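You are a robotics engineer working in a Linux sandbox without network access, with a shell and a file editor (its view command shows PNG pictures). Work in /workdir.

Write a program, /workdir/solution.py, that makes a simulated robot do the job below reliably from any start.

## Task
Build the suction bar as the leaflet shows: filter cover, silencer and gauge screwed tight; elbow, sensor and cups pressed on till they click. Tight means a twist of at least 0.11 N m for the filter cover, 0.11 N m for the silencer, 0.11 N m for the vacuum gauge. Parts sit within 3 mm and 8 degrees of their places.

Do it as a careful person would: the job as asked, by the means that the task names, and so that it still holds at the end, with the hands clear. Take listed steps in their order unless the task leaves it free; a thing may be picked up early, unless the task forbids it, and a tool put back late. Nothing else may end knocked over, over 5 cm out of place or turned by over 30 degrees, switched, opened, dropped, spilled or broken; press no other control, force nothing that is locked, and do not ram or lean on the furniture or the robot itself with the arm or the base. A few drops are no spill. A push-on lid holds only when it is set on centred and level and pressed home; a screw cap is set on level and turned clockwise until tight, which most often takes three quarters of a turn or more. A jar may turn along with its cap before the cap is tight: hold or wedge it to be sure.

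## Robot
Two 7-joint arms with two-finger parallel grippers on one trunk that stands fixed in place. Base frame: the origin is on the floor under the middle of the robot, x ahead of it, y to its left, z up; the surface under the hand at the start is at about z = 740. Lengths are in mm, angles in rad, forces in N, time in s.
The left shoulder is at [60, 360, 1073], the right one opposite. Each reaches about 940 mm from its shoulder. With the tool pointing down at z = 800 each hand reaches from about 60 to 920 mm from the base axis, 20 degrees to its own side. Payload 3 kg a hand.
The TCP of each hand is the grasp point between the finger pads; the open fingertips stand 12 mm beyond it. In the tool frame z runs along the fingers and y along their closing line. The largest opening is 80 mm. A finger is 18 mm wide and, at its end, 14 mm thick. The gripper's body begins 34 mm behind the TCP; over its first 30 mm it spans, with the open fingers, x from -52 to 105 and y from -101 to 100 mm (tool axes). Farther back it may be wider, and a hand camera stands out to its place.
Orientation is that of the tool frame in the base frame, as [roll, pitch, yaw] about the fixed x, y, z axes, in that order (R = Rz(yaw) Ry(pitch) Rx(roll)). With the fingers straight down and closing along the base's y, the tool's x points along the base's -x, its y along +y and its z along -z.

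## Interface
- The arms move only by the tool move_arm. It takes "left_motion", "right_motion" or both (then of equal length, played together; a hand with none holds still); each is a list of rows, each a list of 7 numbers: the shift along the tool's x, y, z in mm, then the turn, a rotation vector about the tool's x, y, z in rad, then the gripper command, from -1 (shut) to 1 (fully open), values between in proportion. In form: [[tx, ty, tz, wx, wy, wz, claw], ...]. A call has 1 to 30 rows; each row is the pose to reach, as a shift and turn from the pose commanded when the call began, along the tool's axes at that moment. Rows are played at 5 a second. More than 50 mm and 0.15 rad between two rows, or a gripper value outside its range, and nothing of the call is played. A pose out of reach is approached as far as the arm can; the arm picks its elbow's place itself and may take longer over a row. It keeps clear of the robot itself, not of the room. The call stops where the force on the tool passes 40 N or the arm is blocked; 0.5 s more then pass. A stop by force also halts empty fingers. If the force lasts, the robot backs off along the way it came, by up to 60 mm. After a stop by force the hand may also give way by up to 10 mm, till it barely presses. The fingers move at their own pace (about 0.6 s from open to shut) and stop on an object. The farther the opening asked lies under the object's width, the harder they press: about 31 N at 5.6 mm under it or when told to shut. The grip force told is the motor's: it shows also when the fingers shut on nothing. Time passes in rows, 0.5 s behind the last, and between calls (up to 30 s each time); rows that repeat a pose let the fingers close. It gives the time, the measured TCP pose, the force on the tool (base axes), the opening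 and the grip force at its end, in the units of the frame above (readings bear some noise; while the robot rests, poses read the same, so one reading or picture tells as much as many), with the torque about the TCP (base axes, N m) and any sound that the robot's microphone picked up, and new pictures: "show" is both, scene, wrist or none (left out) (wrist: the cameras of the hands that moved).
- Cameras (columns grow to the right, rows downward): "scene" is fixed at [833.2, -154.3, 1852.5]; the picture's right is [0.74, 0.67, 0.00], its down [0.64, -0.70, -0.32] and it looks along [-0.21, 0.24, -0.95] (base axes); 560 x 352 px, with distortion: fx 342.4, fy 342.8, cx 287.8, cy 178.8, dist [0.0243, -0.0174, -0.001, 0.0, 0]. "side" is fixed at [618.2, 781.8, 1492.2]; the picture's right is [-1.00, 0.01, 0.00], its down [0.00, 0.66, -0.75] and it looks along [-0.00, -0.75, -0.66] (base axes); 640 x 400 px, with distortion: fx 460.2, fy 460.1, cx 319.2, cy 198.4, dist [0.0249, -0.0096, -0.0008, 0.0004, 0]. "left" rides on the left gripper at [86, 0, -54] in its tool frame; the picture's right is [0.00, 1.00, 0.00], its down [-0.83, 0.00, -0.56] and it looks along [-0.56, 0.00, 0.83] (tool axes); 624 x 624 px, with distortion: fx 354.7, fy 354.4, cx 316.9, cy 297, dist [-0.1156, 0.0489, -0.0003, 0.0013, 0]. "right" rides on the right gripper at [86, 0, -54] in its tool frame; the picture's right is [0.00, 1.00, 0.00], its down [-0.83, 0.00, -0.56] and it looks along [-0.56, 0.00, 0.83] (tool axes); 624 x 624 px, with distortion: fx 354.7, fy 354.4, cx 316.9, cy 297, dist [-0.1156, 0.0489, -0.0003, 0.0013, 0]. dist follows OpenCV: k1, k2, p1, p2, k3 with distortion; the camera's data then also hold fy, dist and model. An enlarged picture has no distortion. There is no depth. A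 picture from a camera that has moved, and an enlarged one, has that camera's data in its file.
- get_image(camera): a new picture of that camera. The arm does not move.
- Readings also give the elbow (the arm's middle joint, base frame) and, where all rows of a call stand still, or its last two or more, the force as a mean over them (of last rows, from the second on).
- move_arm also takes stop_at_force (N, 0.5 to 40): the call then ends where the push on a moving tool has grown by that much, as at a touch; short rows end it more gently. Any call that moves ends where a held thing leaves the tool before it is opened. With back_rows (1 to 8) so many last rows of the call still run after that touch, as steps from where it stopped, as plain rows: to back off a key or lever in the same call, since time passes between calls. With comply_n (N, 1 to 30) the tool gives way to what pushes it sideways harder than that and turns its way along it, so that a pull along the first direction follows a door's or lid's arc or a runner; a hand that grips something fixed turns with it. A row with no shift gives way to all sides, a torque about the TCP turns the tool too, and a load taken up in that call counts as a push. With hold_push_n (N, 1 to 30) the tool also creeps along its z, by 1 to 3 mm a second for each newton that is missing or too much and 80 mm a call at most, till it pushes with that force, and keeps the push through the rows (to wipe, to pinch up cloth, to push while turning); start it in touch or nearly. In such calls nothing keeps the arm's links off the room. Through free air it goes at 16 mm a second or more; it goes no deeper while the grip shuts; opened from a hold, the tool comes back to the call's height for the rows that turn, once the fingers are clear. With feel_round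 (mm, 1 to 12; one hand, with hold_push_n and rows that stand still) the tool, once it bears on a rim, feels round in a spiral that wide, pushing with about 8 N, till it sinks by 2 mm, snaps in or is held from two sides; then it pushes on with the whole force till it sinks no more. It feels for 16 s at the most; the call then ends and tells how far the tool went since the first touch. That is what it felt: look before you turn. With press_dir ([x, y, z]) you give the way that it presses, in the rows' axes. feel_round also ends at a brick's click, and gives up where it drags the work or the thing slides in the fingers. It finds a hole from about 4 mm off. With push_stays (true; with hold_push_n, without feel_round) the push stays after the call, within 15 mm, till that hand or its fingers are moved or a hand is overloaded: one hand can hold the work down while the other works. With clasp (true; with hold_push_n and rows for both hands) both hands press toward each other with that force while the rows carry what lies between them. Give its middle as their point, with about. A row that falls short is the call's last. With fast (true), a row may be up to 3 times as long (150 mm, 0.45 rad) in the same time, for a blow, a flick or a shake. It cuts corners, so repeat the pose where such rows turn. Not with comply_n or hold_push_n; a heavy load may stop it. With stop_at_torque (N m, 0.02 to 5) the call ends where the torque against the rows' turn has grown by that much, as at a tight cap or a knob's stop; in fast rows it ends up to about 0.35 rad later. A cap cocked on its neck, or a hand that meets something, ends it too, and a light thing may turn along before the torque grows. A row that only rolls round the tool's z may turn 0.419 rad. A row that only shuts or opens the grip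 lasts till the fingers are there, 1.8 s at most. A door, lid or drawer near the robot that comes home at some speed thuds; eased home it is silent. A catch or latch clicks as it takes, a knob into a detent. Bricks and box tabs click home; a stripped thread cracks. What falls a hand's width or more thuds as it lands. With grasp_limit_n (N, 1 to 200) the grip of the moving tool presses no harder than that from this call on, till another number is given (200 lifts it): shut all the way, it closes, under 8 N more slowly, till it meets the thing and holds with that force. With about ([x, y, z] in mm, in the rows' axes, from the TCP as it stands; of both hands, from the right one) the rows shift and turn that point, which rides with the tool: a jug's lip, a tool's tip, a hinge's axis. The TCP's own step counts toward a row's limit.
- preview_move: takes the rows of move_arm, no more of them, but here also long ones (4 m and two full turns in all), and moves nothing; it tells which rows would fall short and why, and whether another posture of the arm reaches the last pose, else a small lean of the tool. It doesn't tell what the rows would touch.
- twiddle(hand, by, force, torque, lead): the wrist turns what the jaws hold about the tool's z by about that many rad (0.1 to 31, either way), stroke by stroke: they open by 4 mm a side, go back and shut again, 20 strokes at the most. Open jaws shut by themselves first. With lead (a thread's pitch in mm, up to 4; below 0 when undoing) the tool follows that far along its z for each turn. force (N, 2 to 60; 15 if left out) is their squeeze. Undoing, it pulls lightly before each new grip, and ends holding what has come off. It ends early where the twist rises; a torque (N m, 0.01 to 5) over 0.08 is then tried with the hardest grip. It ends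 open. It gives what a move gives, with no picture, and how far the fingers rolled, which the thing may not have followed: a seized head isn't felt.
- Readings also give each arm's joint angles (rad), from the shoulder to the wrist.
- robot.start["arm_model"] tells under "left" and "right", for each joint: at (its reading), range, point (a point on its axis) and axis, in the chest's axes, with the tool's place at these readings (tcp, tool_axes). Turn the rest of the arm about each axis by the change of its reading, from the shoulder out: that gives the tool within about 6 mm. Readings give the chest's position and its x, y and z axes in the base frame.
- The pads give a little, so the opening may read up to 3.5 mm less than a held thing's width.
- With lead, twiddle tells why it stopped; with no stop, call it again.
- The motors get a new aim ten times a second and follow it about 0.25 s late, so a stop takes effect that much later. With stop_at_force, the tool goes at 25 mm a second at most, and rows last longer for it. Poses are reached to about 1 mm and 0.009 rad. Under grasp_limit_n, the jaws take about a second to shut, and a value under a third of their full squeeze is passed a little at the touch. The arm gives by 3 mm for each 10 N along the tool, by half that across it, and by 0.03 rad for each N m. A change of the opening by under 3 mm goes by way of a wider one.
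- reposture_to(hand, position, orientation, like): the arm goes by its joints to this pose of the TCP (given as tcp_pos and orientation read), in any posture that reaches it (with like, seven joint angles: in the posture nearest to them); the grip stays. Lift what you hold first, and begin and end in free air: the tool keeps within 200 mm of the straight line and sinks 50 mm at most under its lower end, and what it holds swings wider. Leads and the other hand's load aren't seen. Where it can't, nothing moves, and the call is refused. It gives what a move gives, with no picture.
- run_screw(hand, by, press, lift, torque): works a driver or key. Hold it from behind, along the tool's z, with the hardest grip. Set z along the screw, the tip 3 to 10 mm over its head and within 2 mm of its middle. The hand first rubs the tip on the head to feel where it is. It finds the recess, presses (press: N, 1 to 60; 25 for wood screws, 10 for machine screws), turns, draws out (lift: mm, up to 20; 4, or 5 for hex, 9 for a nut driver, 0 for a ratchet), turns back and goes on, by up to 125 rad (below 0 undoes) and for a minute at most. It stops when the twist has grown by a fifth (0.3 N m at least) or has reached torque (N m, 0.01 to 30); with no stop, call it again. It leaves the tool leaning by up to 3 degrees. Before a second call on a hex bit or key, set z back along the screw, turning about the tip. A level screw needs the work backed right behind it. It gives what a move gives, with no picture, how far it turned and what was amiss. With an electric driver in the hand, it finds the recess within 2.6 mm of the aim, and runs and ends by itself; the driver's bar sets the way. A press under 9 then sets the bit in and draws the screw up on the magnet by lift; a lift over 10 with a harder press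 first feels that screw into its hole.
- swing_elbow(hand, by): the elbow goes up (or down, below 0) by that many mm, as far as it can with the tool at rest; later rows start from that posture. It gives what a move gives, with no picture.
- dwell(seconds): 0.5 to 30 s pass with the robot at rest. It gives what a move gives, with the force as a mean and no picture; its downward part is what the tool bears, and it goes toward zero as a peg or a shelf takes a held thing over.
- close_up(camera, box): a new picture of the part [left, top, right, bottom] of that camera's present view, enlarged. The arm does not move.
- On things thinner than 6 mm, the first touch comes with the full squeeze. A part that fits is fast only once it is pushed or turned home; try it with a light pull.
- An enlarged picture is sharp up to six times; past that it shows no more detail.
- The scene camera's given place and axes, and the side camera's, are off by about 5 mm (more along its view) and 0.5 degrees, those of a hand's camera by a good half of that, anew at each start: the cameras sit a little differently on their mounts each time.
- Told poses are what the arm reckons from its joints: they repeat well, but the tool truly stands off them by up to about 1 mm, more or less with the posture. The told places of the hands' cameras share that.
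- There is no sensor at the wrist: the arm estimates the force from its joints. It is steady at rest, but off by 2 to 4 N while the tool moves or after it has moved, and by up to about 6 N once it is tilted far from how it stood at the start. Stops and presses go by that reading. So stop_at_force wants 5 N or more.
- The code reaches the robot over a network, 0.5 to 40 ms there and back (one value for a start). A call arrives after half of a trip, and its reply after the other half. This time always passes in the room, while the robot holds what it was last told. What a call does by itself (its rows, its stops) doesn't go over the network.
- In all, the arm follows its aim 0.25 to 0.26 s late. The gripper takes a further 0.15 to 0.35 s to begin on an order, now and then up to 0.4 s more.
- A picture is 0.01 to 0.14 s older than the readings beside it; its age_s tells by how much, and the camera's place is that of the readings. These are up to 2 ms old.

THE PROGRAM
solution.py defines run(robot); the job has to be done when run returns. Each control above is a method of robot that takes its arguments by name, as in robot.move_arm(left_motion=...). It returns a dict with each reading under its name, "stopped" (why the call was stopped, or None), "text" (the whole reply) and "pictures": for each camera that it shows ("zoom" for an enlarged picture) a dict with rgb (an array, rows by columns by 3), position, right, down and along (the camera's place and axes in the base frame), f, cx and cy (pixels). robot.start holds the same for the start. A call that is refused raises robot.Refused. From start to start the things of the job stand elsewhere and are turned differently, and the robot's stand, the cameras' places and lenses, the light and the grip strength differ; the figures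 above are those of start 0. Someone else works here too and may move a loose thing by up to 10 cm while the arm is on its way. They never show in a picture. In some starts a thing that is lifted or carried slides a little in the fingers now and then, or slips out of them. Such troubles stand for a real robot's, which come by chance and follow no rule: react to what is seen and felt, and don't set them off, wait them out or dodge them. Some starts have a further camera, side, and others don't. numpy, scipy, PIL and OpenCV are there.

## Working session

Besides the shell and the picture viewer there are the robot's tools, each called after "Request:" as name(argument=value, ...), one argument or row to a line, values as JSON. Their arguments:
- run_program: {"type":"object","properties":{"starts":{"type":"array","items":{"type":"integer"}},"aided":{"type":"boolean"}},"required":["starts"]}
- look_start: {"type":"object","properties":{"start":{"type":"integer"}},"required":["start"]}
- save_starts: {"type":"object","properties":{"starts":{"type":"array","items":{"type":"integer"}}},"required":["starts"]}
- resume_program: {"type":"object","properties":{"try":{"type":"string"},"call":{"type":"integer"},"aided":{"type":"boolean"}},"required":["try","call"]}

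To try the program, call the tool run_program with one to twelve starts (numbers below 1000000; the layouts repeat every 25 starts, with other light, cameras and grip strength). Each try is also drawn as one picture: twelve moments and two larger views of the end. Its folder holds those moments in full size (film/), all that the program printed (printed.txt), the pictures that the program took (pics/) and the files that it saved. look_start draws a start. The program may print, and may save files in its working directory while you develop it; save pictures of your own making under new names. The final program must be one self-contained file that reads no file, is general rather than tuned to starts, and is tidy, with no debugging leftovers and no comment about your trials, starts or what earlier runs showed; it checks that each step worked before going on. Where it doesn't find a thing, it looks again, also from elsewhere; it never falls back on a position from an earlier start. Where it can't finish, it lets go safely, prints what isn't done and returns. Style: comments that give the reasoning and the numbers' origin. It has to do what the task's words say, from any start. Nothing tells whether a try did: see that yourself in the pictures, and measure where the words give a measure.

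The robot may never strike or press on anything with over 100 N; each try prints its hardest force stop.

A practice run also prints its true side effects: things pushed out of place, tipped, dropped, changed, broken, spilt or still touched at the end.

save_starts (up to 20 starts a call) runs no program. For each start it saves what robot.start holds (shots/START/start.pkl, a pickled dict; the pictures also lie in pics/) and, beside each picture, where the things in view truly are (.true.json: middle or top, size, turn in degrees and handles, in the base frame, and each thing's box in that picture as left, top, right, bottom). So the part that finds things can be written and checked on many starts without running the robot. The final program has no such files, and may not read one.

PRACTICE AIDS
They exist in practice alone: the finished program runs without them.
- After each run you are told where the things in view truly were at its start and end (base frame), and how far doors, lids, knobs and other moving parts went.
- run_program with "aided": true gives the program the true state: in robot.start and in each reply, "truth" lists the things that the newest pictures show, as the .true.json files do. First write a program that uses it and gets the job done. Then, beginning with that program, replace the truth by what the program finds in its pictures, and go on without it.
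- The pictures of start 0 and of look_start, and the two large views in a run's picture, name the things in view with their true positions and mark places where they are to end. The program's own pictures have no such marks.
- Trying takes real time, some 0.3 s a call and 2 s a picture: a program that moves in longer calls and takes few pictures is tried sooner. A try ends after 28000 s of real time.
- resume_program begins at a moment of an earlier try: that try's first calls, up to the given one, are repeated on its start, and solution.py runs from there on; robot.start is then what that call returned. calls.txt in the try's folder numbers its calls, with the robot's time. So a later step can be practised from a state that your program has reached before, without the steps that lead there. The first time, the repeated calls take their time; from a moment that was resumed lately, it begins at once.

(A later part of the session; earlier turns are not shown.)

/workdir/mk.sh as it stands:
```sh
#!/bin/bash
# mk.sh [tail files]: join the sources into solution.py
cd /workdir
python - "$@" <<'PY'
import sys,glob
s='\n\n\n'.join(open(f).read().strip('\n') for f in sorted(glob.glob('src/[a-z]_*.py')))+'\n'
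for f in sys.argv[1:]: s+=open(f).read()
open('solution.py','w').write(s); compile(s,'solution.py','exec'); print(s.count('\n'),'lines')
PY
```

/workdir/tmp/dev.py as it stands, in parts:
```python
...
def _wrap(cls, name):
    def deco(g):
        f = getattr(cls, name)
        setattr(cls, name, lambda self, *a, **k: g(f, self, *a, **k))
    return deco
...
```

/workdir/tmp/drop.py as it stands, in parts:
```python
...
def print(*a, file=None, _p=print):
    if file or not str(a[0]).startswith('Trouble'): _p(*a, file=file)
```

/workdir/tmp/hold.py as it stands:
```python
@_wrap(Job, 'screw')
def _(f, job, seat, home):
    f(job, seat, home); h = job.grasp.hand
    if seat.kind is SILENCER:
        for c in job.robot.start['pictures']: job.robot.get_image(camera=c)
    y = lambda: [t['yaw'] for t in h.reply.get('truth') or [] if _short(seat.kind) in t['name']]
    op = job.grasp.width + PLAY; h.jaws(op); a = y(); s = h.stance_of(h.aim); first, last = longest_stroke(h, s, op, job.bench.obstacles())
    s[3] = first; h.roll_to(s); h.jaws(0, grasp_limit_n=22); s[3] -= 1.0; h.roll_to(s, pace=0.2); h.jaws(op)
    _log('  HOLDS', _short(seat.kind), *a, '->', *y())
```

Request:
run_program(
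  starts=[328],
  aided=true,
)

```text
start 328: the program ran to its end; ended at 779 s after 508 calls; force stops 0; side effects: none; picture: runs/052_start328/film.png
truly, at the start (base frame, mm): coil spring middle [691.0, 348.0, 763.0], turned -63.0 degrees; brass bush middle [714.0, 301.0, 757.0], turned -63.0 degrees; coil spring middle [732.0, 368.0, 763.0], turned -63.0 degrees; brass bush middle [755.0, 322.0, 757.0], turned -63.0 degrees; coil spring middle [773.0, 389.0, 763.0], turned -63.0 degrees; brass bush middle [796.0, 342.0, 757.0], turned -63.0 degrees; coil spring middle [814.0, 409.0, 763.0], turned -63.0 degrees; brass bush middle [837.0, 363.0, 757.0], turned -63.0 degrees; white filter middle [634.0, 115.0, 761.0], turned -85.0 degrees; ejector cartridge middle [645.0, -4.0, 766.0], turned -85.0 degrees; suction cup middle [814.0, -215.0, 765.0], turned -111.0 degrees; suction cup middle [898.0, -247.0, 765.0], turned -111.0 degrees; suction cup middle [786.0, -287.0, 765.0], turned -111.0 degrees; suction cup middle [869.0, -320.0, 765.0], turned -111.0 degrees; air elbow middle [628.0, 181.0, 763.0], turned -85.0 degrees; filter cover middle [640.0, 55.0, 769.0], turned -85.0 degrees
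truly, at the end (base frame, mm): coil spring middle [834.0, 185.0, 789.0], turned -83.0 degrees; brass bush middle [834.0, 186.0, 813.0], turned -73.0 degrees; coil spring middle [834.0, 95.0, 789.0], turned -82.0 degrees; brass bush middle [834.0, 95.0, 813.0], turned -73.0 degrees; coil spring middle [834.0, 4.0, 789.0], turned -103.0 degrees; brass bush middle [834.0, 5.0, 813.0], turned -93.0 degrees; coil spring middle [834.0, -85.0, 789.0], turned -93.0 degrees; suction cup middle [834.0, 5.0, 840.0], turned -101.0 degrees; suction cup middle [834.0, 186.0, 840.0], turned -68.0 degrees; suction cup middle [834.0, -86.0, 840.0], turned -101.0 degrees; suction cup middle [834.0, 95.0, 840.0], turned -92.0 degrees; air elbow middle [788.0, 206.0, 785.0], turned -90.0 degrees; filter cover middle [788.0, 132.0, 792.0], turned 139.0 degrees; silencer middle [788.0, 50.0, 798.0], turned 30.0 degrees; vacuum gauge middle [788.0, -32.0, 789.0], turned -124.0 degrees; vacuum sensor middle [788.0, -100.0, 786.0], turned -90.0 degrees
The suction bar is built.
```

```bash
cd /workdir && grep -n "HOLDS\|TROUBLE" runs/052*/log.txt; grep "stop_at_torque" runs/052*/log.txt | cut -c1-220
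```

```text
309:[258  409.4]   HOLDS cover 139.0 -> 139.0
361:[309  486.4]   HOLDS silencer 30.0 -> 30.0
435:[378  584.8]   HOLDS gauge -124.0 -> -124.0
[247  400.3]      mv l 23 [788.4 132.2 806.1] yaw -2.98 F [-0.2  0.2  0.3] J3 -0.34  Mz -0.18 w 33.9 22.5 {'stop_at_torque': 0.3} STOP  the torque grew by the amount asked 
[249  401.3]      mv l 20 [788.5 132.2 806.1] yaw -3.04 F [0.  1.6 0.6] J3 -0.32  Mz -0.1 w 34.4 24.2 {'stop_at_torque': 0.3} STOP  the torque grew by the amount asked 
[294  477.1]      mv l 30 [788.7  50.4 810. ] yaw -2.42 F [-0.8  0.8 -0.4] J3 -0.38  Mz -0.05 w 29.1 24.0 {'stop_at_torque': 0.3} STOP  the torque grew by the amount asked 
[296  478.0]      mv l 30 [788.7  50.4 810. ] yaw -2.48 F [0.6 1.  0.2] J3 -0.37  Mz -0.05 w 29.4 25.5 {'stop_at_torque': 0.3} STOP  the torque grew by the amount asked 
[367  575.6]      mv r 23 [788.7 -30.2 805.4] yaw -1.46 F [ 3.2  2.7 -0.7] J3 0.20  Mz 0.0 w 39.2 25.1 {'stop_at_torque': 0.3} STOP  the torque grew by the amount asked 
[369  576.6]      mv r 22 [788.9 -30.1 805.5] yaw -1.55 F [-0.1 -0.5 -0.3] J3 0.18  Mz -0.01 w 39.0 24.0 {'stop_at_torque': 0.3} STOP  the torque grew by the amount asked 
```

```bash
cd /workdir && cat > tmp/weak.py <<'E'
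@_wrap(Hand, 'jaws')
def _(f, h, opening, **k):
    if k.get('grasp_limit_n') == 30: k['grasp_limit_n'] = 16
    if k.get('grasp_limit_n') == 22: k['grasp_limit_n'] = 12
    return f(h, opening, **k)
E
./mk.sh tmp/dev.py tmp/hold.py tmp/weak.py
```

```text
2219 lines
```

Request:
run_program(
  starts=[328,320],
  aided=true,
)

```text
start 328: the program ran to its end; ended at 830 s after 541 calls; force stops 0; side effects: none; picture: runs/053_start328/film.png
truly, at the start (base frame, mm): coil spring middle [691.0, 348.0, 763.0], turned -63.0 degrees; brass bush middle [714.0, 301.0, 757.0], turned -63.0 degrees; coil spring middle [732.0, 368.0, 763.0], turned -63.0 degrees; brass bush middle [755.0, 322.0, 757.0], turned -63.0 degrees; coil spring middle [773.0, 389.0, 763.0], turned -63.0 degrees; brass bush middle [796.0, 342.0, 757.0], turned -63.0 degrees; coil spring middle [814.0, 409.0, 763.0], turned -63.0 degrees; brass bush middle [837.0, 363.0, 757.0], turned -63.0 degrees; white filter middle [634.0, 115.0, 761.0], turned -85.0 degrees; ejector cartridge middle [645.0, -4.0, 766.0], turned -85.0 degrees; suction cup middle [814.0, -215.0, 765.0], turned -111.0 degrees; suction cup middle [898.0, -247.0, 765.0], turned -111.0 degrees; suction cup middle [786.0, -287.0, 765.0], turned -111.0 degrees; suction cup middle [869.0, -320.0, 765.0], turned -111.0 degrees; air elbow middle [628.0, 181.0, 763.0], turned -85.0 degrees; filter cover middle [640.0, 55.0, 769.0], turned -85.0 degrees
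truly, at the end (base frame, mm): coil spring middle [834.0, 186.0, 789.0], turned -83.0 degrees; brass bush middle [834.0, 186.0, 813.0], turned -74.0 degrees; coil spring middle [834.0, 95.0, 789.0], turned -82.0 degrees; brass bush middle [834.0, 96.0, 813.0], turned -83.0 degrees; coil spring middle [834.0, 5.0, 789.0], turned -103.0 degrees; coil spring middle [833.0, -86.0, 789.0], turned -93.0 degrees; suction cup middle [834.0, 5.0, 840.0], turned -101.0 degrees; suction cup middle [834.0, 186.0, 840.0], turned -70.0 degrees; suction cup middle [834.0, -86.0, 840.0], turned -101.0 degrees; suction cup middle [834.0, 95.0, 840.0], turned -91.0 degrees; air elbow middle [788.0, 206.0, 785.0], turned -90.0 degrees; filter cover middle [788.0, 132.0, 792.0], turned 139.0 degrees; silencer middle [788.0, 50.0, 798.0], turned 40.0 degrees; vacuum gauge middle [788.0, -32.0, 789.0], turned -124.0 degrees; vacuum sensor middle [788.0, -100.0, 786.0], turned -90.0 degrees; spring board middle [764.0, 355.0, 748.0], turned -63.0 degrees
The suction bar is built.

start 320: the program ran to its end; ended at 832 s after 534 calls; force stops 0; side effects: none; picture: runs/053_start320/film.png
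truly, at the start (base frame, mm): coil spring middle [682.0, 329.0, 763.0], turned -62.0 degrees; brass bush middle [706.0, 283.0, 757.0], turned -62.0 degrees; coil spring middle [722.0, 350.0, 763.0], turned -62.0 degrees; brass bush middle [747.0, 305.0, 757.0], turned -62.0 degrees; coil spring middle [763.0, 372.0, 763.0], turned -62.0 degrees; brass bush middle [787.0, 326.0, 757.0], turned -62.0 degrees; coil spring middle [804.0, 394.0, 763.0], turned -62.0 degrees; brass bush middle [828.0, 348.0, 757.0], turned -62.0 degrees; white filter middle [638.0, 131.0, 761.0], turned -87.0 degrees; ejector cartridge middle [645.0, 11.0, 766.0], turned -87.0 degrees; suction cup middle [798.0, -216.0, 765.0], turned -113.0 degrees; suction cup middle [881.0, -251.0, 765.0], turned -113.0 degrees; suction cup middle [768.0, -288.0, 765.0], turned -113.0 degrees; suction cup middle [850.0, -323.0, 765.0], turned -113.0 degrees; air elbow middle [635.0, 197.0, 763.0], turned -87.0 degrees; filter cover middle [642.0, 71.0, 769.0], turned -87.0 degrees
truly, at the end (base frame, mm): coil spring middle [834.0, 185.0, 789.0], turned -72.0 degrees; brass bush middle [834.0, 185.0, 813.0], turned -62.0 degrees; coil spring middle [835.0, 95.0, 789.0], turned -41.0 degrees; brass bush middle [834.0, 95.0, 813.0], turned -82.0 degrees; coil spring middle [834.0, 4.0, 789.0], turned -112.0 degrees; suction cup middle [834.0, 4.0, 840.0], turned -105.0 degrees; suction cup middle [834.0, 185.0, 840.0], turned -73.0 degrees; suction cup middle [834.0, -86.0, 840.0], turned -103.0 degrees; suction cup middle [834.0, 95.0, 840.0], turned -93.0 degrees; air elbow middle [788.0, 206.0, 785.0], turned -90.0 degrees; filter cover middle [788.0, 132.0, 792.0], turned 117.0 degrees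; silencer middle [788.0, 50.0, 798.0], turned 38.0 degrees; vacuum gauge middle [788.0, -32.0, 789.0], turned -124.0 degrees; vacuum sensor middle [788.0, -100.0, 786.0], turned -90.0 degrees; spring board middle [755.0, 338.0, 748.0], turned -62.0 degrees; cup board middle [824.0, -269.0, 748.0], turned -113.0 degrees
The suction bar is built.
```

```bash
cd /workdir && for d in runs/053*; do echo $d; grep "stop_at_torque\|HOLDS\|TROUBLE" $d/log.txt | sed 's/J3.*Mz/Mz/' | cut -c1-170; done
```

```text
runs/053_start320
[247  402.3]      mv l 22 [788.6 131.7 807.3] yaw -2.91 F [ 0.   1.  -1.8] Mz -0.11 w 34.3 13.6 {'stop_at_torque': 0.3} STOP  the torque grew by the amount asked 
[249  404.4]      mv l 20 [788.2 131.7 807.2] yaw 2.96 F [-4.9 -0.4  0.6] Mz -0.01 w 34.1 13.2 {'stop_at_torque': 0.3} STOP  the torque grew by the amount asked 
[251  406.7]      mv l 16 [788.6 131.6 807.4] yaw 2.46 F [-1.1 -1.6 -0.7] Mz -0.14 w 34.3 14.0 {'stop_at_torque': 0.3} STOP  the torque grew by the amount asked 
[253  411.5]      mv l 11 [788.4 131.4 807.4] yaw 1.40 F [-0.5 -1.2 -1. ] Mz 0.07 w 34.8 14.8 {'stop_at_torque': 0.3}  
[258  417.8]      mv l 22 [788.4 131.8 807. ] yaw -3.03 F [-1.2 -0.3 -1.7] Mz 0.02 w 34.5 14.0 {'stop_at_torque': 0.3} STOP  the torque grew by the amount asked 
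[260  418.6]      mv l 19 [788.9 131.8 806.9] yaw -3.04 F [ 1.  -1.  -2.9] Mz 0.06 w 34.8 15.1 {'stop_at_torque': 0.3} STOP  the torque grew by the amount asked 
[269  427.6]   HOLDS cover 117.0 -> 117.0
[305  494.2]      mv l 30 [788.9  50.2 810.7] yaw -2.71 F [-1.1  1.2 -1.9] Mz -0.04 w 29.0 11.6 {'stop_at_torque': 0.3} STOP  the torque grew by the amount asked 
[307  496.7]      mv l 30 [789.   49.8 810.9] yaw 2.94 F [ 0.4 -1.9 -2.7] Mz -0.13 w 29.3 16.2 {'stop_at_torque': 0.3} STOP  the torque grew by the amount asked 
[309  501.6]      mv l 30 [788.2  49.6 810.6] yaw 1.32 F [ 0.6 -1.4 -1.6] Mz 0.07 w 29.5 16.7 {'stop_at_torque': 0.3} STOP  the torque grew by the amount asked 
[311  505.4]      mv l 19 [788.3  49.9 810.5] yaw 0.50 F [-1.4 -0.8 -0.8] Mz 0.08 w 29.3 16.1 {'stop_at_torque': 0.3} STOP  the torque grew by the amount asked 
[313  506.4]      mv l 11 [788.5  50.  810.7] yaw 0.44 F [-0.7 -0.4 -0.6] Mz 0.01 w 29.0 15.4 {'stop_at_torque': 0.3} STOP  the torque grew by the amount asked 
[326  518.1]   HOLDS silencer 38.0 -> 38.0
[385  613.3]      mv r 22 [788.3 -31.6 804.3] yaw -2.01 F [-1.6  0.4  0.2] Mz -0.06 w 39.4 13.7 {'stop_at_torque': 0.3} STOP  the torque grew by the amount asked 
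[387  616.3]      mv r 16 [788.8 -31.9 804.6] yaw -2.68 F [-1.2 -0.6  0.5] Mz -0.06 w 39.4 14.4 {'stop_at_torque': 0.3} STOP  the torque grew by the amount asked 
[389  618.2]      mv r 9 [788.5 -32.2 804.6] yaw -3.00 F [-1.6  0.4 -0.7] Mz -0.15 w 39.4 14.6 {'stop_at_torque': 0.3} STOP  the torque grew by the amount asked 
[394  625.7]      mv r 22 [788.2 -31.5 803.8] yaw -2.01 F [-1.2  1.6 -0.9] Mz -0.09 w 39.4 15.2 {'stop_at_torque': 0.3} STOP  the torque grew by the amount asked 
[396  626.7]      mv r 16 [788.3 -31.6 803.8] yaw -2.06 F [-0.7  0.4 -0.1] Mz -0.1 w 39.4 14.8 {'stop_at_torque': 0.3} STOP  the torque grew by the amount asked 
[405  636.7]   HOLDS gauge -124.0 -> -124.0
runs/053_start328
[247  389.9]      mv l 22 [787.9 132.2 806.3] yaw 2.40 F [-1.9  1.   0.3] Mz -0.1 w 34.4 14.7 {'stop_at_torque': 0.3} STOP  the torque grew by the amount asked 
[249  393.4]      mv l 11 [788.3 132.7 806.5] yaw 1.40 F [-0.8  3.2  0.6] Mz 0.14 w 34.6 15.4 {'stop_at_torque': 0.3}  
[254  401.0]      mv l 22 [788.9 132.  807.2] yaw -3.13 F [0.2 0.5 0.7] Mz -0.16 w 34.7 15.6 {'stop_at_torque': 0.3} STOP  the torque grew by the amount asked 
[256  406.3]      mv l 18 [788.4 133.1 807.2] yaw 1.41 F [-1.   1.8 -0.4] Mz 0.07 w 34.6 14.8 {'stop_at_torque': 0.3}  
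[261  412.1]      mv l 22 [788.5 132.2 807.3] yaw -3.04 F [ 0.5  0.9 -0.9] Mz -0.16 w 34.4 14.2 {'stop_at_torque': 0.29140430295139874} STOP  the torque grew by the amoun
[263  417.8]      mv l 19 [788.2 132.5 807.2] yaw 1.40 F [-0.4  2.8  1.2] Mz 0.01 w 34.6 14.7 {'stop_at_torque': 0.2820746985079143}  
[268  426.0]      mv l 22 [788.4 132.  806.8] yaw 2.46 F [0.1 0.6 1.6] Mz -0.27 w 34.1 13.8 {'stop_at_torque': 0.22689904263162053} STOP  the torque grew by the amount as
[270  427.0]      mv l 11 [788.5 131.8 806.8] yaw 2.35 F [ 0.5 -0.1  0.8] Mz -0.24 w 34.6 14.2 {'stop_at_torque': 0.19416362675496218} STOP  the torque grew by the amount
[279  435.7]   HOLDS cover 139.0 -> 139.0
[316  506.8]      mv l 30 [788.4  49.8 810.3] yaw -0.55 F [-0.2  0.7  0.9] Mz 0.06 w 29.3 14.0 {'stop_at_torque': 0.3}  
[321  522.1]      mv l 30 [788.6  49.7 810.3] yaw -0.55 F [0.3 0.4 1.9] Mz -0.11 w 29.3 14.3 {'stop_at_torque': 0.27010857045200215}  
[326  529.1]      mv l 30 [788.4  50.4 809.8] yaw -2.36 F [-0.2  0.6  1.1] Mz -0.18 w 29.6 15.2 {'stop_at_torque': 0.15} STOP  the torque grew by the amount asked 
[328  530.4]      mv l 30 [788.4  50.1 809.9] yaw -2.70 F [-1.6  0.5  1. ] Mz -0.07 w 29.1 13.7 {'stop_at_torque': 0.15} STOP  the torque grew by the amount asked 
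[330  531.3]      mv l 30 [788.7  50.2 810.1] yaw -2.81 F [ 0.1 -0.1  0.5] Mz -0.12 w 29.4 15.3 {'stop_at_torque': 0.15} STOP  the torque grew by the amount asked 
[343  540.5]   HOLDS silencer 40.0 -> 40.0
[401  627.5]      mv r 23 [788.7 -30.6 804.7] yaw -1.58 F [ 3.6  0.8 -1. ] Mz -0.1 w 39.4 15.0 {'stop_at_torque': 0.3} STOP  the torque grew by the amount asked 
[403  628.6]      mv r 20 [788.8 -31.5 804.4] yaw -1.74 F [ 0.4 -0.4  1. ] Mz -0.1 w 39.2 14.5 {'stop_at_torque': 0.3} STOP  the torque grew by the amount asked 
[412  638.1]   HOLDS gauge -124.0 -> -124.0
```

```bash
cd /workdir && ./mk.sh && python tmp/lint.py | grep -v arity; cp solution.py tmp/solution_054.py; rm -rf tmp/src_054; cp -r src tmp/src_054; md5sum solution.py; diff solution.py tmp/solution_046.py; awk 'length>120' solution.py | wc -l
```

```text
2057 lines
foreign attrs ['Refused', 'as_matrix', 'as_rotvec', 'close_up', 'get_image', 'move_arm', 'normal', 'query', 'start', 'swing_elbow', 'x']
6fda1f9377327bff5df6fe333009380e  solution.py
1901c1901
<         while turned < whole + 18:
---
>         while turned < whole + 12:
1912,1914d1911
<                 # A weak grip slips just short of TWIST, so well past the thread's length half of it will do.
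<                 twist = float(np.interp(turned - whole, (4, 9), (TWIST, TWIST / 2)))
<                 stopped = hand.roll_to(on_thread(last, whole), pace=0.1, stop_at_torque=twist)
1915a1913
>                 stopped = hand.roll_to(on_thread(last, whole), pace=0.1, stop_at_torque=TWIST)
0
```

Request:
run_program(
  starts=[331,332,333,334,335,336,337,338],
)

```text
start 331: the program ran to its end; ended at 753 s after 472 calls; force stops 0; side effects: none; picture: runs/054_start331/film.png
truly, at the start (base frame, mm): coil spring middle [701.0, 435.0, 763.0], turned -120.0 degrees; brass bush middle [676.0, 389.0, 757.0], turned -120.0 degrees; coil spring middle [741.0, 412.0, 763.0], turned -120.0 degrees; brass bush middle [716.0, 367.0, 757.0], turned -120.0 degrees; coil spring middle [781.0, 389.0, 763.0], turned -120.0 degrees; brass bush middle [756.0, 344.0, 757.0], turned -120.0 degrees; coil spring middle [821.0, 366.0, 763.0], turned -120.0 degrees; brass bush middle [796.0, 321.0, 757.0], turned -120.0 degrees; white filter middle [642.0, 109.0, 761.0], turned -92.0 degrees; ejector cartridge middle [639.0, -10.0, 766.0], turned -92.0 degrees; suction cup middle [750.0, -213.0, 765.0], turned -103.0 degrees; suction cup middle [837.0, -234.0, 765.0], turned -103.0 degrees; suction cup middle [732.0, -289.0, 765.0], turned -103.0 degrees; suction cup middle [820.0, -310.0, 765.0], turned -103.0 degrees; air elbow middle [644.0, 175.0, 763.0], turned -92.0 degrees; filter cover middle [640.0, 50.0, 769.0], turned -92.0 degrees
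truly, at the end (base frame, mm): coil spring middle [834.0, 186.0, 789.0], turned -141.0 degrees; brass bush middle [834.0, 185.0, 813.0], turned -110.0 degrees; coil spring middle [834.0, 94.0, 789.0], turned -140.0 degrees; brass bush middle [834.0, 95.0, 813.0], turned -140.0 degrees; coil spring middle [835.0, 4.0, 789.0], turned 177.0 degrees; brass bush middle [834.0, 4.0, 813.0], turned -140.0 degrees; coil spring middle [834.0, -85.0, 789.0], turned 133.0 degrees; brass bush middle [834.0, -86.0, 813.0], turned -150.0 degrees; white filter middle [788.0, 132.0, 793.0], turned -123.0 degrees; ejector cartridge middle [788.0, 49.0, 788.0], turned -101.0 degrees; suction cup middle [834.0, 4.0, 840.0], turned -93.0 degrees; suction cup middle [834.0, 185.0, 840.0], turned -62.0 degrees; suction cup middle [834.0, -86.0, 840.0], turned -73.0 degrees; suction cup middle [834.0, 95.0, 840.0], turned -93.0 degrees; air elbow middle [788.0, 206.0, 785.0], turned -90.0 degrees; filter cover middle [788.0, 132.0, 792.0], turned 105.0 degrees
The suction bar is built.

start 332: the program ran to its end; ended at 818 s after 495 calls; force stops 0; side effects: none; picture: runs/054_start332/film.png
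truly, at the start (base frame, mm): coil spring middle [738.0, 324.0, 763.0], turned -70.0 degrees; brass bush middle [756.0, 276.0, 757.0], turned -70.0 degrees; coil spring middle [782.0, 340.0, 763.0], turned -70.0 degrees; brass bush middle [799.0, 291.0, 757.0], turned -70.0 degrees; coil spring middle [825.0, 356.0, 763.0], turned -70.0 degrees; brass bush middle [843.0, 307.0, 757.0], turned -70.0 degrees; coil spring middle [868.0, 372.0, 763.0], turned -70.0 degrees; brass bush middle [886.0, 323.0, 757.0], turned -70.0 degrees; white filter middle [663.0, 105.0, 761.0], turned -89.0 degrees; ejector cartridge middle [666.0, -15.0, 766.0], turned -89.0 degrees; suction cup middle [836.0, -223.0, 765.0], turned -86.0 degrees; suction cup middle [925.0, -217.0, 765.0], turned -86.0 degrees; suction cup middle [841.0, -301.0, 765.0], turned -86.0 degrees; suction cup middle [931.0, -295.0, 765.0], turned -86.0 degrees; air elbow middle [662.0, 171.0, 763.0], turned -89.0 degrees; filter cover middle [665.0, 45.0, 769.0], turned -89.0 degrees
truly, at the end (base frame, mm): coil spring middle [834.0, 185.0, 789.0], turned -80.0 degrees; brass bush middle [834.0, 185.0, 813.0], turned -40.0 degrees; coil spring middle [833.0, 95.0, 789.0], turned -91.0 degrees; brass bush middle [834.0, 95.0, 813.0], turned -60.0 degrees; coil spring middle [834.0, 4.0, 789.0], turned -80.0 degrees; brass bush middle [834.0, 4.0, 813.0], turned -78.0 degrees; coil spring middle [834.0, -86.0, 789.0], turned -97.0 degrees; brass bush middle [834.0, -86.0, 813.0], turned -119.0 degrees; white filter middle [788.0, 132.0, 793.0], turned -58.0 degrees; ejector cartridge middle [788.0, 50.0, 788.0], turned -89.0 degrees; suction cup middle [834.0, -86.0, 840.0], turned -76.0 degrees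; suction cup middle [834.0, 185.0, 840.0], turned -43.0 degrees; suction cup middle [834.0, 4.0, 840.0], turned -66.0 degrees; suction cup middle [834.0, 95.0, 840.0], turned -56.0 degrees; air elbow middle [788.0, 206.0, 785.0], turned -90.0 degrees; filter cover middle [788.0, 132.0, 792.0], turned 131.0 degrees
Trouble with the bush: the left hand was stopped on its way (stopped in row 4 (left hand): the held thing left the tool; the commanded pose is now the measured one).
The suction bar is built.

start 333: the program ran to its end; ended at 762 s after 480 calls; force stops 0; side effects: none; picture: runs/054_start333/film.png
truly, at the start (base frame, mm): coil spring middle [666.0, 378.0, 763.0], turned -84.0 degrees; brass bush middle [671.0, 326.0, 757.0], turned -84.0 degrees; coil spring middle [711.0, 383.0, 763.0], turned -84.0 degrees; brass bush middle [717.0, 331.0, 757.0], turned -84.0 degrees; coil spring middle [757.0, 388.0, 763.0], turned -84.0 degrees; brass bush middle [763.0, 336.0, 757.0], turned -84.0 degrees; coil spring middle [803.0, 393.0, 763.0], turned -84.0 degrees; brass bush middle [809.0, 341.0, 757.0], turned -84.0 degrees; white filter middle [677.0, 159.0, 761.0], turned -84.0 degrees; ejector cartridge middle [690.0, 40.0, 766.0], turned -84.0 degrees; suction cup middle [735.0, -259.0, 765.0], turned -86.0 degrees; suction cup middle [825.0, -252.0, 765.0], turned -86.0 degrees; suction cup middle [741.0, -336.0, 765.0], turned -86.0 degrees; suction cup middle [830.0, -330.0, 765.0], turned -86.0 degrees; air elbow middle [669.0, 224.0, 763.0], turned -84.0 degrees; filter cover middle [683.0, 99.0, 769.0], turned -84.0 degrees
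truly, at the end (base frame, mm): coil spring middle [834.0, 186.0, 789.0], turned -64.0 degrees; brass bush middle [834.0, 186.0, 813.0], turned -97.0 degrees; coil spring middle [834.0, 95.0, 789.0], turned -82.0 degrees; brass bush middle [834.0, 96.0, 813.0], turned -104.0 degrees; coil spring middle [835.0, 4.0, 789.0], turned -114.0 degrees; brass bush middle [834.0, 5.0, 813.0], turned -124.0 degrees; coil spring middle [833.0, -86.0, 789.0], turned -113.0 degrees; brass bush middle [834.0, -86.0, 813.0], turned -123.0 degrees; white filter middle [788.0, 132.0, 793.0], turned -84.0 degrees; ejector cartridge middle [788.0, 50.0, 788.0], turned -94.0 degrees; suction cup middle [834.0, -86.0, 840.0], turned -66.0 degrees; suction cup middle [834.0, 95.0, 840.0], turned -96.0 degrees; suction cup middle [834.0, 5.0, 840.0], turned -66.0 degrees; suction cup middle [834.0, 186.0, 840.0], turned -45.0 degrees; air elbow middle [788.0, 206.0, 785.0], turned -91.0 degrees; filter cover middle [788.0, 132.0, 792.0], turned 121.0 degrees
The suction bar is built.

start 334: the program ran to its end; ended at 749 s after 470 calls; force stops 0; side effects: none; picture: runs/054_start334/film.png
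truly, at the start (base frame, mm): coil spring middle [667.0, 421.0, 763.0], turned -109.0 degrees; brass bush middle [650.0, 372.0, 757.0], turned -109.0 degrees; coil spring middle [711.0, 406.0, 763.0], turned -109.0 degrees; brass bush middle [693.0, 357.0, 757.0], turned -109.0 degrees; coil spring middle [754.0, 391.0, 763.0], turned -109.0 degrees; brass bush middle [737.0, 342.0, 757.0], turned -109.0 degrees; coil spring middle [797.0, 376.0, 763.0], turned -109.0 degrees; brass bush middle [780.0, 326.0, 757.0], turned -109.0 degrees; white filter middle [712.0, 178.0, 761.0], turned -92.0 degrees; ejector cartridge middle [709.0, 58.0, 766.0], turned -92.0 degrees; suction cup middle [781.0, -219.0, 765.0], turned -91.0 degrees; suction cup middle [871.0, -221.0, 765.0], turned -91.0 degrees; suction cup middle [780.0, -297.0, 765.0], turned -91.0 degrees; suction cup middle [870.0, -299.0, 765.0], turned -91.0 degrees; air elbow middle [714.0, 244.0, 763.0], turned -92.0 degrees; filter cover middle [710.0, 118.0, 769.0], turned -92.0 degrees
truly, at the end (base frame, mm): coil spring middle [834.0, 185.0, 789.0], turned -129.0 degrees; brass bush middle [834.0, 185.0, 813.0], turned -120.0 degrees; coil spring middle [834.0, 95.0, 789.0], turned -140.0 degrees; brass bush middle [834.0, 95.0, 813.0], turned -150.0 degrees; coil spring middle [835.0, 4.0, 789.0], turned -119.0 degrees; brass bush middle [834.0, 4.0, 813.0], turned -129.0 degrees; coil spring middle [834.0, -87.0, 789.0], turned 151.0 degrees; brass bush middle [834.0, -86.0, 813.0], turned -149.0 degrees; white filter middle [788.0, 132.0, 793.0], turned -122.0 degrees; ejector cartridge middle [788.0, 50.0, 788.0], turned -92.0 degrees; suction cup middle [834.0, 4.0, 840.0], turned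 -71.0 degrees; suction cup middle [834.0, 185.0, 840.0], turned -52.0 degrees; suction cup middle [834.0, -86.0, 840.0], turned -81.0 degrees; suction cup middle [834.0, 95.0, 840.0], turned -91.0 degrees; air elbow middle [788.0, 206.0, 785.0], turned -91.0 degrees; filter cover middle [788.0, 132.0, 792.0], turned 102.0 degrees
The suction bar is built.

start 335: the program ran to its end; ended at 761 s after 473 calls; force stops 0; side effects: none; picture: runs/054_start335/film.png
truly, at the start (base frame, mm): coil spring middle [765.0, 359.0, 763.0], turned -90.0 degrees; brass bush middle [765.0, 307.0, 757.0], turned -90.0 degrees; coil spring middle [811.0, 359.0, 763.0], turned -90.0 degrees; brass bush middle [811.0, 307.0, 757.0], turned -90.0 degrees; coil spring middle [857.0, 359.0, 763.0], turned -90.0 degrees; brass bush middle [857.0, 307.0, 757.0], turned -90.0 degrees; coil spring middle [903.0, 359.0, 763.0], turned -90.0 degrees; brass bush middle [903.0, 307.0, 757.0], turned -90.0 degrees; white filter middle [666.0, 161.0, 761.0], turned -97.0 degrees; ejector cartridge middle [651.0, 42.0, 766.0], turned -97.0 degrees; suction cup middle [657.0, -243.0, 765.0], turned -90.0 degrees; suction cup middle [747.0, -242.0, 765.0], turned -90.0 degrees; suction cup middle [658.0, -321.0, 765.0], turned -90.0 degrees; suction cup middle [748.0, -320.0, 765.0], turned -90.0 degrees; air elbow middle [674.0, 227.0, 763.0], turned -97.0 degrees; filter cover middle [658.0, 102.0, 769.0], turned -97.0 degrees
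truly, at the end (base frame, mm): coil spring middle [834.0, 186.0, 789.0], turned -100.0 degrees; brass bush middle [834.0, 186.0, 813.0], turned -90.0 degrees; coil spring middle [834.0, 95.0, 789.0], turned -110.0 degrees; brass bush middle [834.0, 95.0, 813.0], turned -100.0 degrees; coil spring middle [834.0, 4.0, 789.0], turned -109.0 degrees; brass bush middle [834.0, 5.0, 813.0], turned -119.0 degrees; coil spring middle [834.0, -86.0, 789.0], turned -119.0 degrees; brass bush middle [834.0, -86.0, 813.0], turned -149.0 degrees; white filter middle [788.0, 132.0, 793.0], turned -128.0 degrees; ejector cartridge middle [788.0, 50.0, 788.0], turned -107.0 degrees; suction cup middle [834.0, 4.0, 840.0], turned -79.0 degrees; suction cup middle [834.0, 185.0, 840.0], turned -44.0 degrees; suction cup middle [834.0, -86.0, 840.0], turned -69.0 degrees; suction cup middle [834.0, 95.0, 840.0], turned -90.0 degrees; air elbow middle [788.0, 206.0, 785.0], turned -91.0 degrees; filter cover middle [788.0, 132.0, 792.0], turned 106.0 degrees
The suction bar is built.

start 336: the program ran to its end; ended at 758 s after 473 calls; force stops 0; side effects: none; picture: runs/054_start336/film.png
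truly, at the start (base frame, mm): coil spring middle [736.0, 423.0, 763.0], turned -116.0 degrees; brass bush middle [713.0, 377.0, 757.0], turned -116.0 degrees; coil spring middle [777.0, 403.0, 763.0], turned -116.0 degrees; brass bush middle [754.0, 356.0, 757.0], turned -116.0 degrees; coil spring middle [818.0, 383.0, 763.0], turned -116.0 degrees; brass bush middle [795.0, 336.0, 757.0], turned -116.0 degrees; coil spring middle [860.0, 362.0, 763.0], turned -116.0 degrees; brass bush middle [837.0, 316.0, 757.0], turned -116.0 degrees; white filter middle [665.0, 154.0, 761.0], turned -104.0 degrees; ejector cartridge middle [637.0, 37.0, 766.0], turned -104.0 degrees; suction cup middle [668.0, -234.0, 765.0], turned -95.0 degrees; suction cup middle [757.0, -243.0, 765.0], turned -95.0 degrees; suction cup middle [661.0, -312.0, 765.0], turned -95.0 degrees; suction cup middle [750.0, -320.0, 765.0], turned -95.0 degrees; air elbow middle [681.0, 218.0, 763.0], turned -104.0 degrees; filter cover middle [651.0, 96.0, 769.0], turned -104.0 degrees
truly, at the end (base frame, mm): coil spring middle [834.0, 185.0, 789.0], turned -136.0 degrees; brass bush middle [834.0, 185.0, 813.0], turned -136.0 degrees; coil spring middle [834.0, 94.0, 789.0], turned -123.0 degrees; brass bush middle [834.0, 95.0, 813.0], turned -136.0 degrees; coil spring middle [833.0, 4.0, 789.0], turned -145.0 degrees; brass bush middle [834.0, 4.0, 813.0], turned -136.0 degrees; coil spring middle [833.0, -86.0, 789.0], turned -166.0 degrees; brass bush middle [833.0, -86.0, 813.0], turned -146.0 degrees; white filter middle [788.0, 132.0, 793.0], turned -125.0 degrees; ejector cartridge middle [788.0, 49.0, 788.0], turned -94.0 degrees; suction cup middle [834.0, 4.0, 840.0], turned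 -75.0 degrees; suction cup middle [834.0, 185.0, 840.0], turned -54.0 degrees; suction cup middle [834.0, -86.0, 840.0], turned -56.0 degrees; suction cup middle [834.0, 95.0, 840.0], turned -6.0 degrees; air elbow middle [788.0, 206.0, 785.0], turned -90.0 degrees; filter cover middle [788.0, 132.0, 792.0], turned 100.0 degrees
The suction bar is built.

start 337: the program ran to its end; ended at 842 s after 501 calls; force stops 0; side effects: none; picture: runs/054_start337/film.png
truly, at the start (base frame, mm): coil spring middle [686.0, 402.0, 763.0], turned -104.0 degrees; brass bush middle [673.0, 352.0, 757.0], turned -104.0 degrees; coil spring middle [731.0, 391.0, 763.0], turned -104.0 degrees; brass bush middle [718.0, 340.0, 757.0], turned -104.0 degrees; coil spring middle [775.0, 379.0, 763.0], turned -104.0 degrees; brass bush middle [762.0, 329.0, 757.0], turned -104.0 degrees; coil spring middle [820.0, 368.0, 763.0], turned -104.0 degrees; brass bush middle [807.0, 317.0, 757.0], turned -104.0 degrees; white filter middle [641.0, 164.0, 761.0], turned -96.0 degrees; ejector cartridge middle [628.0, 45.0, 766.0], turned -96.0 degrees; suction cup middle [710.0, -245.0, 765.0], turned -111.0 degrees; suction cup middle [794.0, -277.0, 765.0], turned -111.0 degrees; suction cup middle [682.0, -318.0, 765.0], turned -111.0 degrees; suction cup middle [766.0, -350.0, 765.0], turned -111.0 degrees; air elbow middle [648.0, 230.0, 763.0], turned -96.0 degrees; filter cover middle [635.0, 104.0, 769.0], turned -96.0 degrees
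truly, at the end (base frame, mm): coil spring middle [834.0, 185.0, 789.0], turned -127.0 degrees; brass bush middle [834.0, 186.0, 813.0], turned -131.0 degrees; coil spring middle [834.0, 95.0, 789.0], turned -124.0 degrees; brass bush middle [834.0, 95.0, 813.0], turned -125.0 degrees; coil spring middle [834.0, 4.0, 789.0], turned -125.0 degrees; brass bush middle [834.0, 4.0, 813.0], turned -140.0 degrees; coil spring middle [834.0, -87.0, 789.0], turned -134.0 degrees; brass bush middle [834.0, -86.0, 813.0], turned -113.0 degrees; white filter middle [788.0, 132.0, 793.0], turned -127.0 degrees; ejector cartridge middle [788.0, 50.0, 788.0], turned -86.0 degrees; suction cup middle [834.0, 4.0, 840.0], turned -93.0 degrees; suction cup middle [834.0, 185.0, 840.0], turned -64.0 degrees; suction cup middle [834.0, -86.0, 840.0], turned -91.0 degrees; suction cup middle [834.0, 95.0, 840.0], turned -91.0 degrees; air elbow middle [788.0, 206.0, 785.0], turned -91.0 degrees; filter cover middle [788.0, 132.0, 792.0], turned 107.0 degrees
Trouble with the bush: it is not in the fingers, which are 0 mm apart.
Trouble with the cup: the right hand was stopped on its way (stopped in row 10 (right hand): the held thing left the tool; the commanded pose is now the measured one).
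The suction bar is built.

start 338: the program ran to its end; ended at 763 s after 476 calls; force stops 0; side effects: none; picture: runs/054_start338/film.png
truly, at the start (base frame, mm): coil spring middle [623.0, 376.0, 763.0], turned -113.0 degrees; brass bush middle [603.0, 328.0, 757.0], turned -113.0 degrees; coil spring middle [665.0, 358.0, 763.0], turned -113.0 degrees; brass bush middle [645.0, 310.0, 757.0], turned -113.0 degrees; coil spring middle [708.0, 340.0, 763.0], turned -113.0 degrees; brass bush middle [687.0, 292.0, 757.0], turned -113.0 degrees; coil spring middle [750.0, 322.0, 763.0], turned -113.0 degrees; brass bush middle [730.0, 275.0, 757.0], turned -113.0 degrees; white filter middle [654.0, 63.0, 761.0], turned -87.0 degrees; ejector cartridge middle [659.0, -57.0, 766.0], turned -87.0 degrees; suction cup middle [791.0, -261.0, 765.0], turned -98.0 degrees; suction cup middle [880.0, -274.0, 765.0], turned -98.0 degrees; suction cup middle [779.0, -338.0, 765.0], turned -98.0 degrees; suction cup middle [868.0, -351.0, 765.0], turned -98.0 degrees; air elbow middle [651.0, 129.0, 763.0], turned -87.0 degrees; filter cover middle [656.0, 3.0, 769.0], turned -87.0 degrees
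truly, at the end (base frame, mm): coil spring middle [834.0, 185.0, 789.0], turned -132.0 degrees; brass bush middle [834.0, 185.0, 813.0], turned -126.0 degrees; coil spring middle [834.0, 95.0, 789.0], turned -130.0 degrees; brass bush middle [834.0, 95.0, 813.0], turned -139.0 degrees; coil spring middle [834.0, 4.0, 789.0], turned -123.0 degrees; brass bush middle [834.0, 5.0, 813.0], turned -133.0 degrees; coil spring middle [834.0, -85.0, 789.0], turned 140.0 degrees; brass bush middle [834.0, -85.0, 813.0], turned -133.0 degrees; white filter middle [788.0, 132.0, 793.0], turned -56.0 degrees; ejector cartridge middle [788.0, 50.0, 788.0], turned -77.0 degrees; suction cup middle [834.0, 5.0, 840.0], turned -78.0 degrees; suction cup middle [834.0, 186.0, 840.0], turned -56.0 degrees; suction cup middle [834.0, -86.0, 840.0], turned -58.0 degrees; suction cup middle [834.0, 95.0, 840.0], turned -8.0 degrees; air elbow middle [788.0, 206.0, 785.0], turned -91.0 degrees; filter cover middle [788.0, 132.0, 792.0], turned 136.0 degrees
The suction bar is built.
```

```bash
cd /workdir && cat tmp/ends.py; python tmp/ends.py tmp/s1.png '054*'; python -c "
from PIL import Image; print(Image.open('/workdir/tmp/s1.png').size)"
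```

```text
import sys,glob,cv2,numpy as np,os
ims=[]
for p in sys.argv[2:]:
  for d in sorted(glob.glob('runs/'+p)):
    im=cv2.imread(sorted(glob.glob(d+'/film/*.png'))[-1]); im=cv2.resize(im,(640,400)); cv2.putText(im,os.path.basename(d),(3,20),0,0.7,(0,255,255),2); ims.append(im)
while len(ims)%3: ims.append(0*ims[0])
cv2.imwrite(sys.argv[1],np.vstack([np.hstack(ims[i:i+3]) for i in range(0,len(ims),3)]))
(1920, 1200)
```

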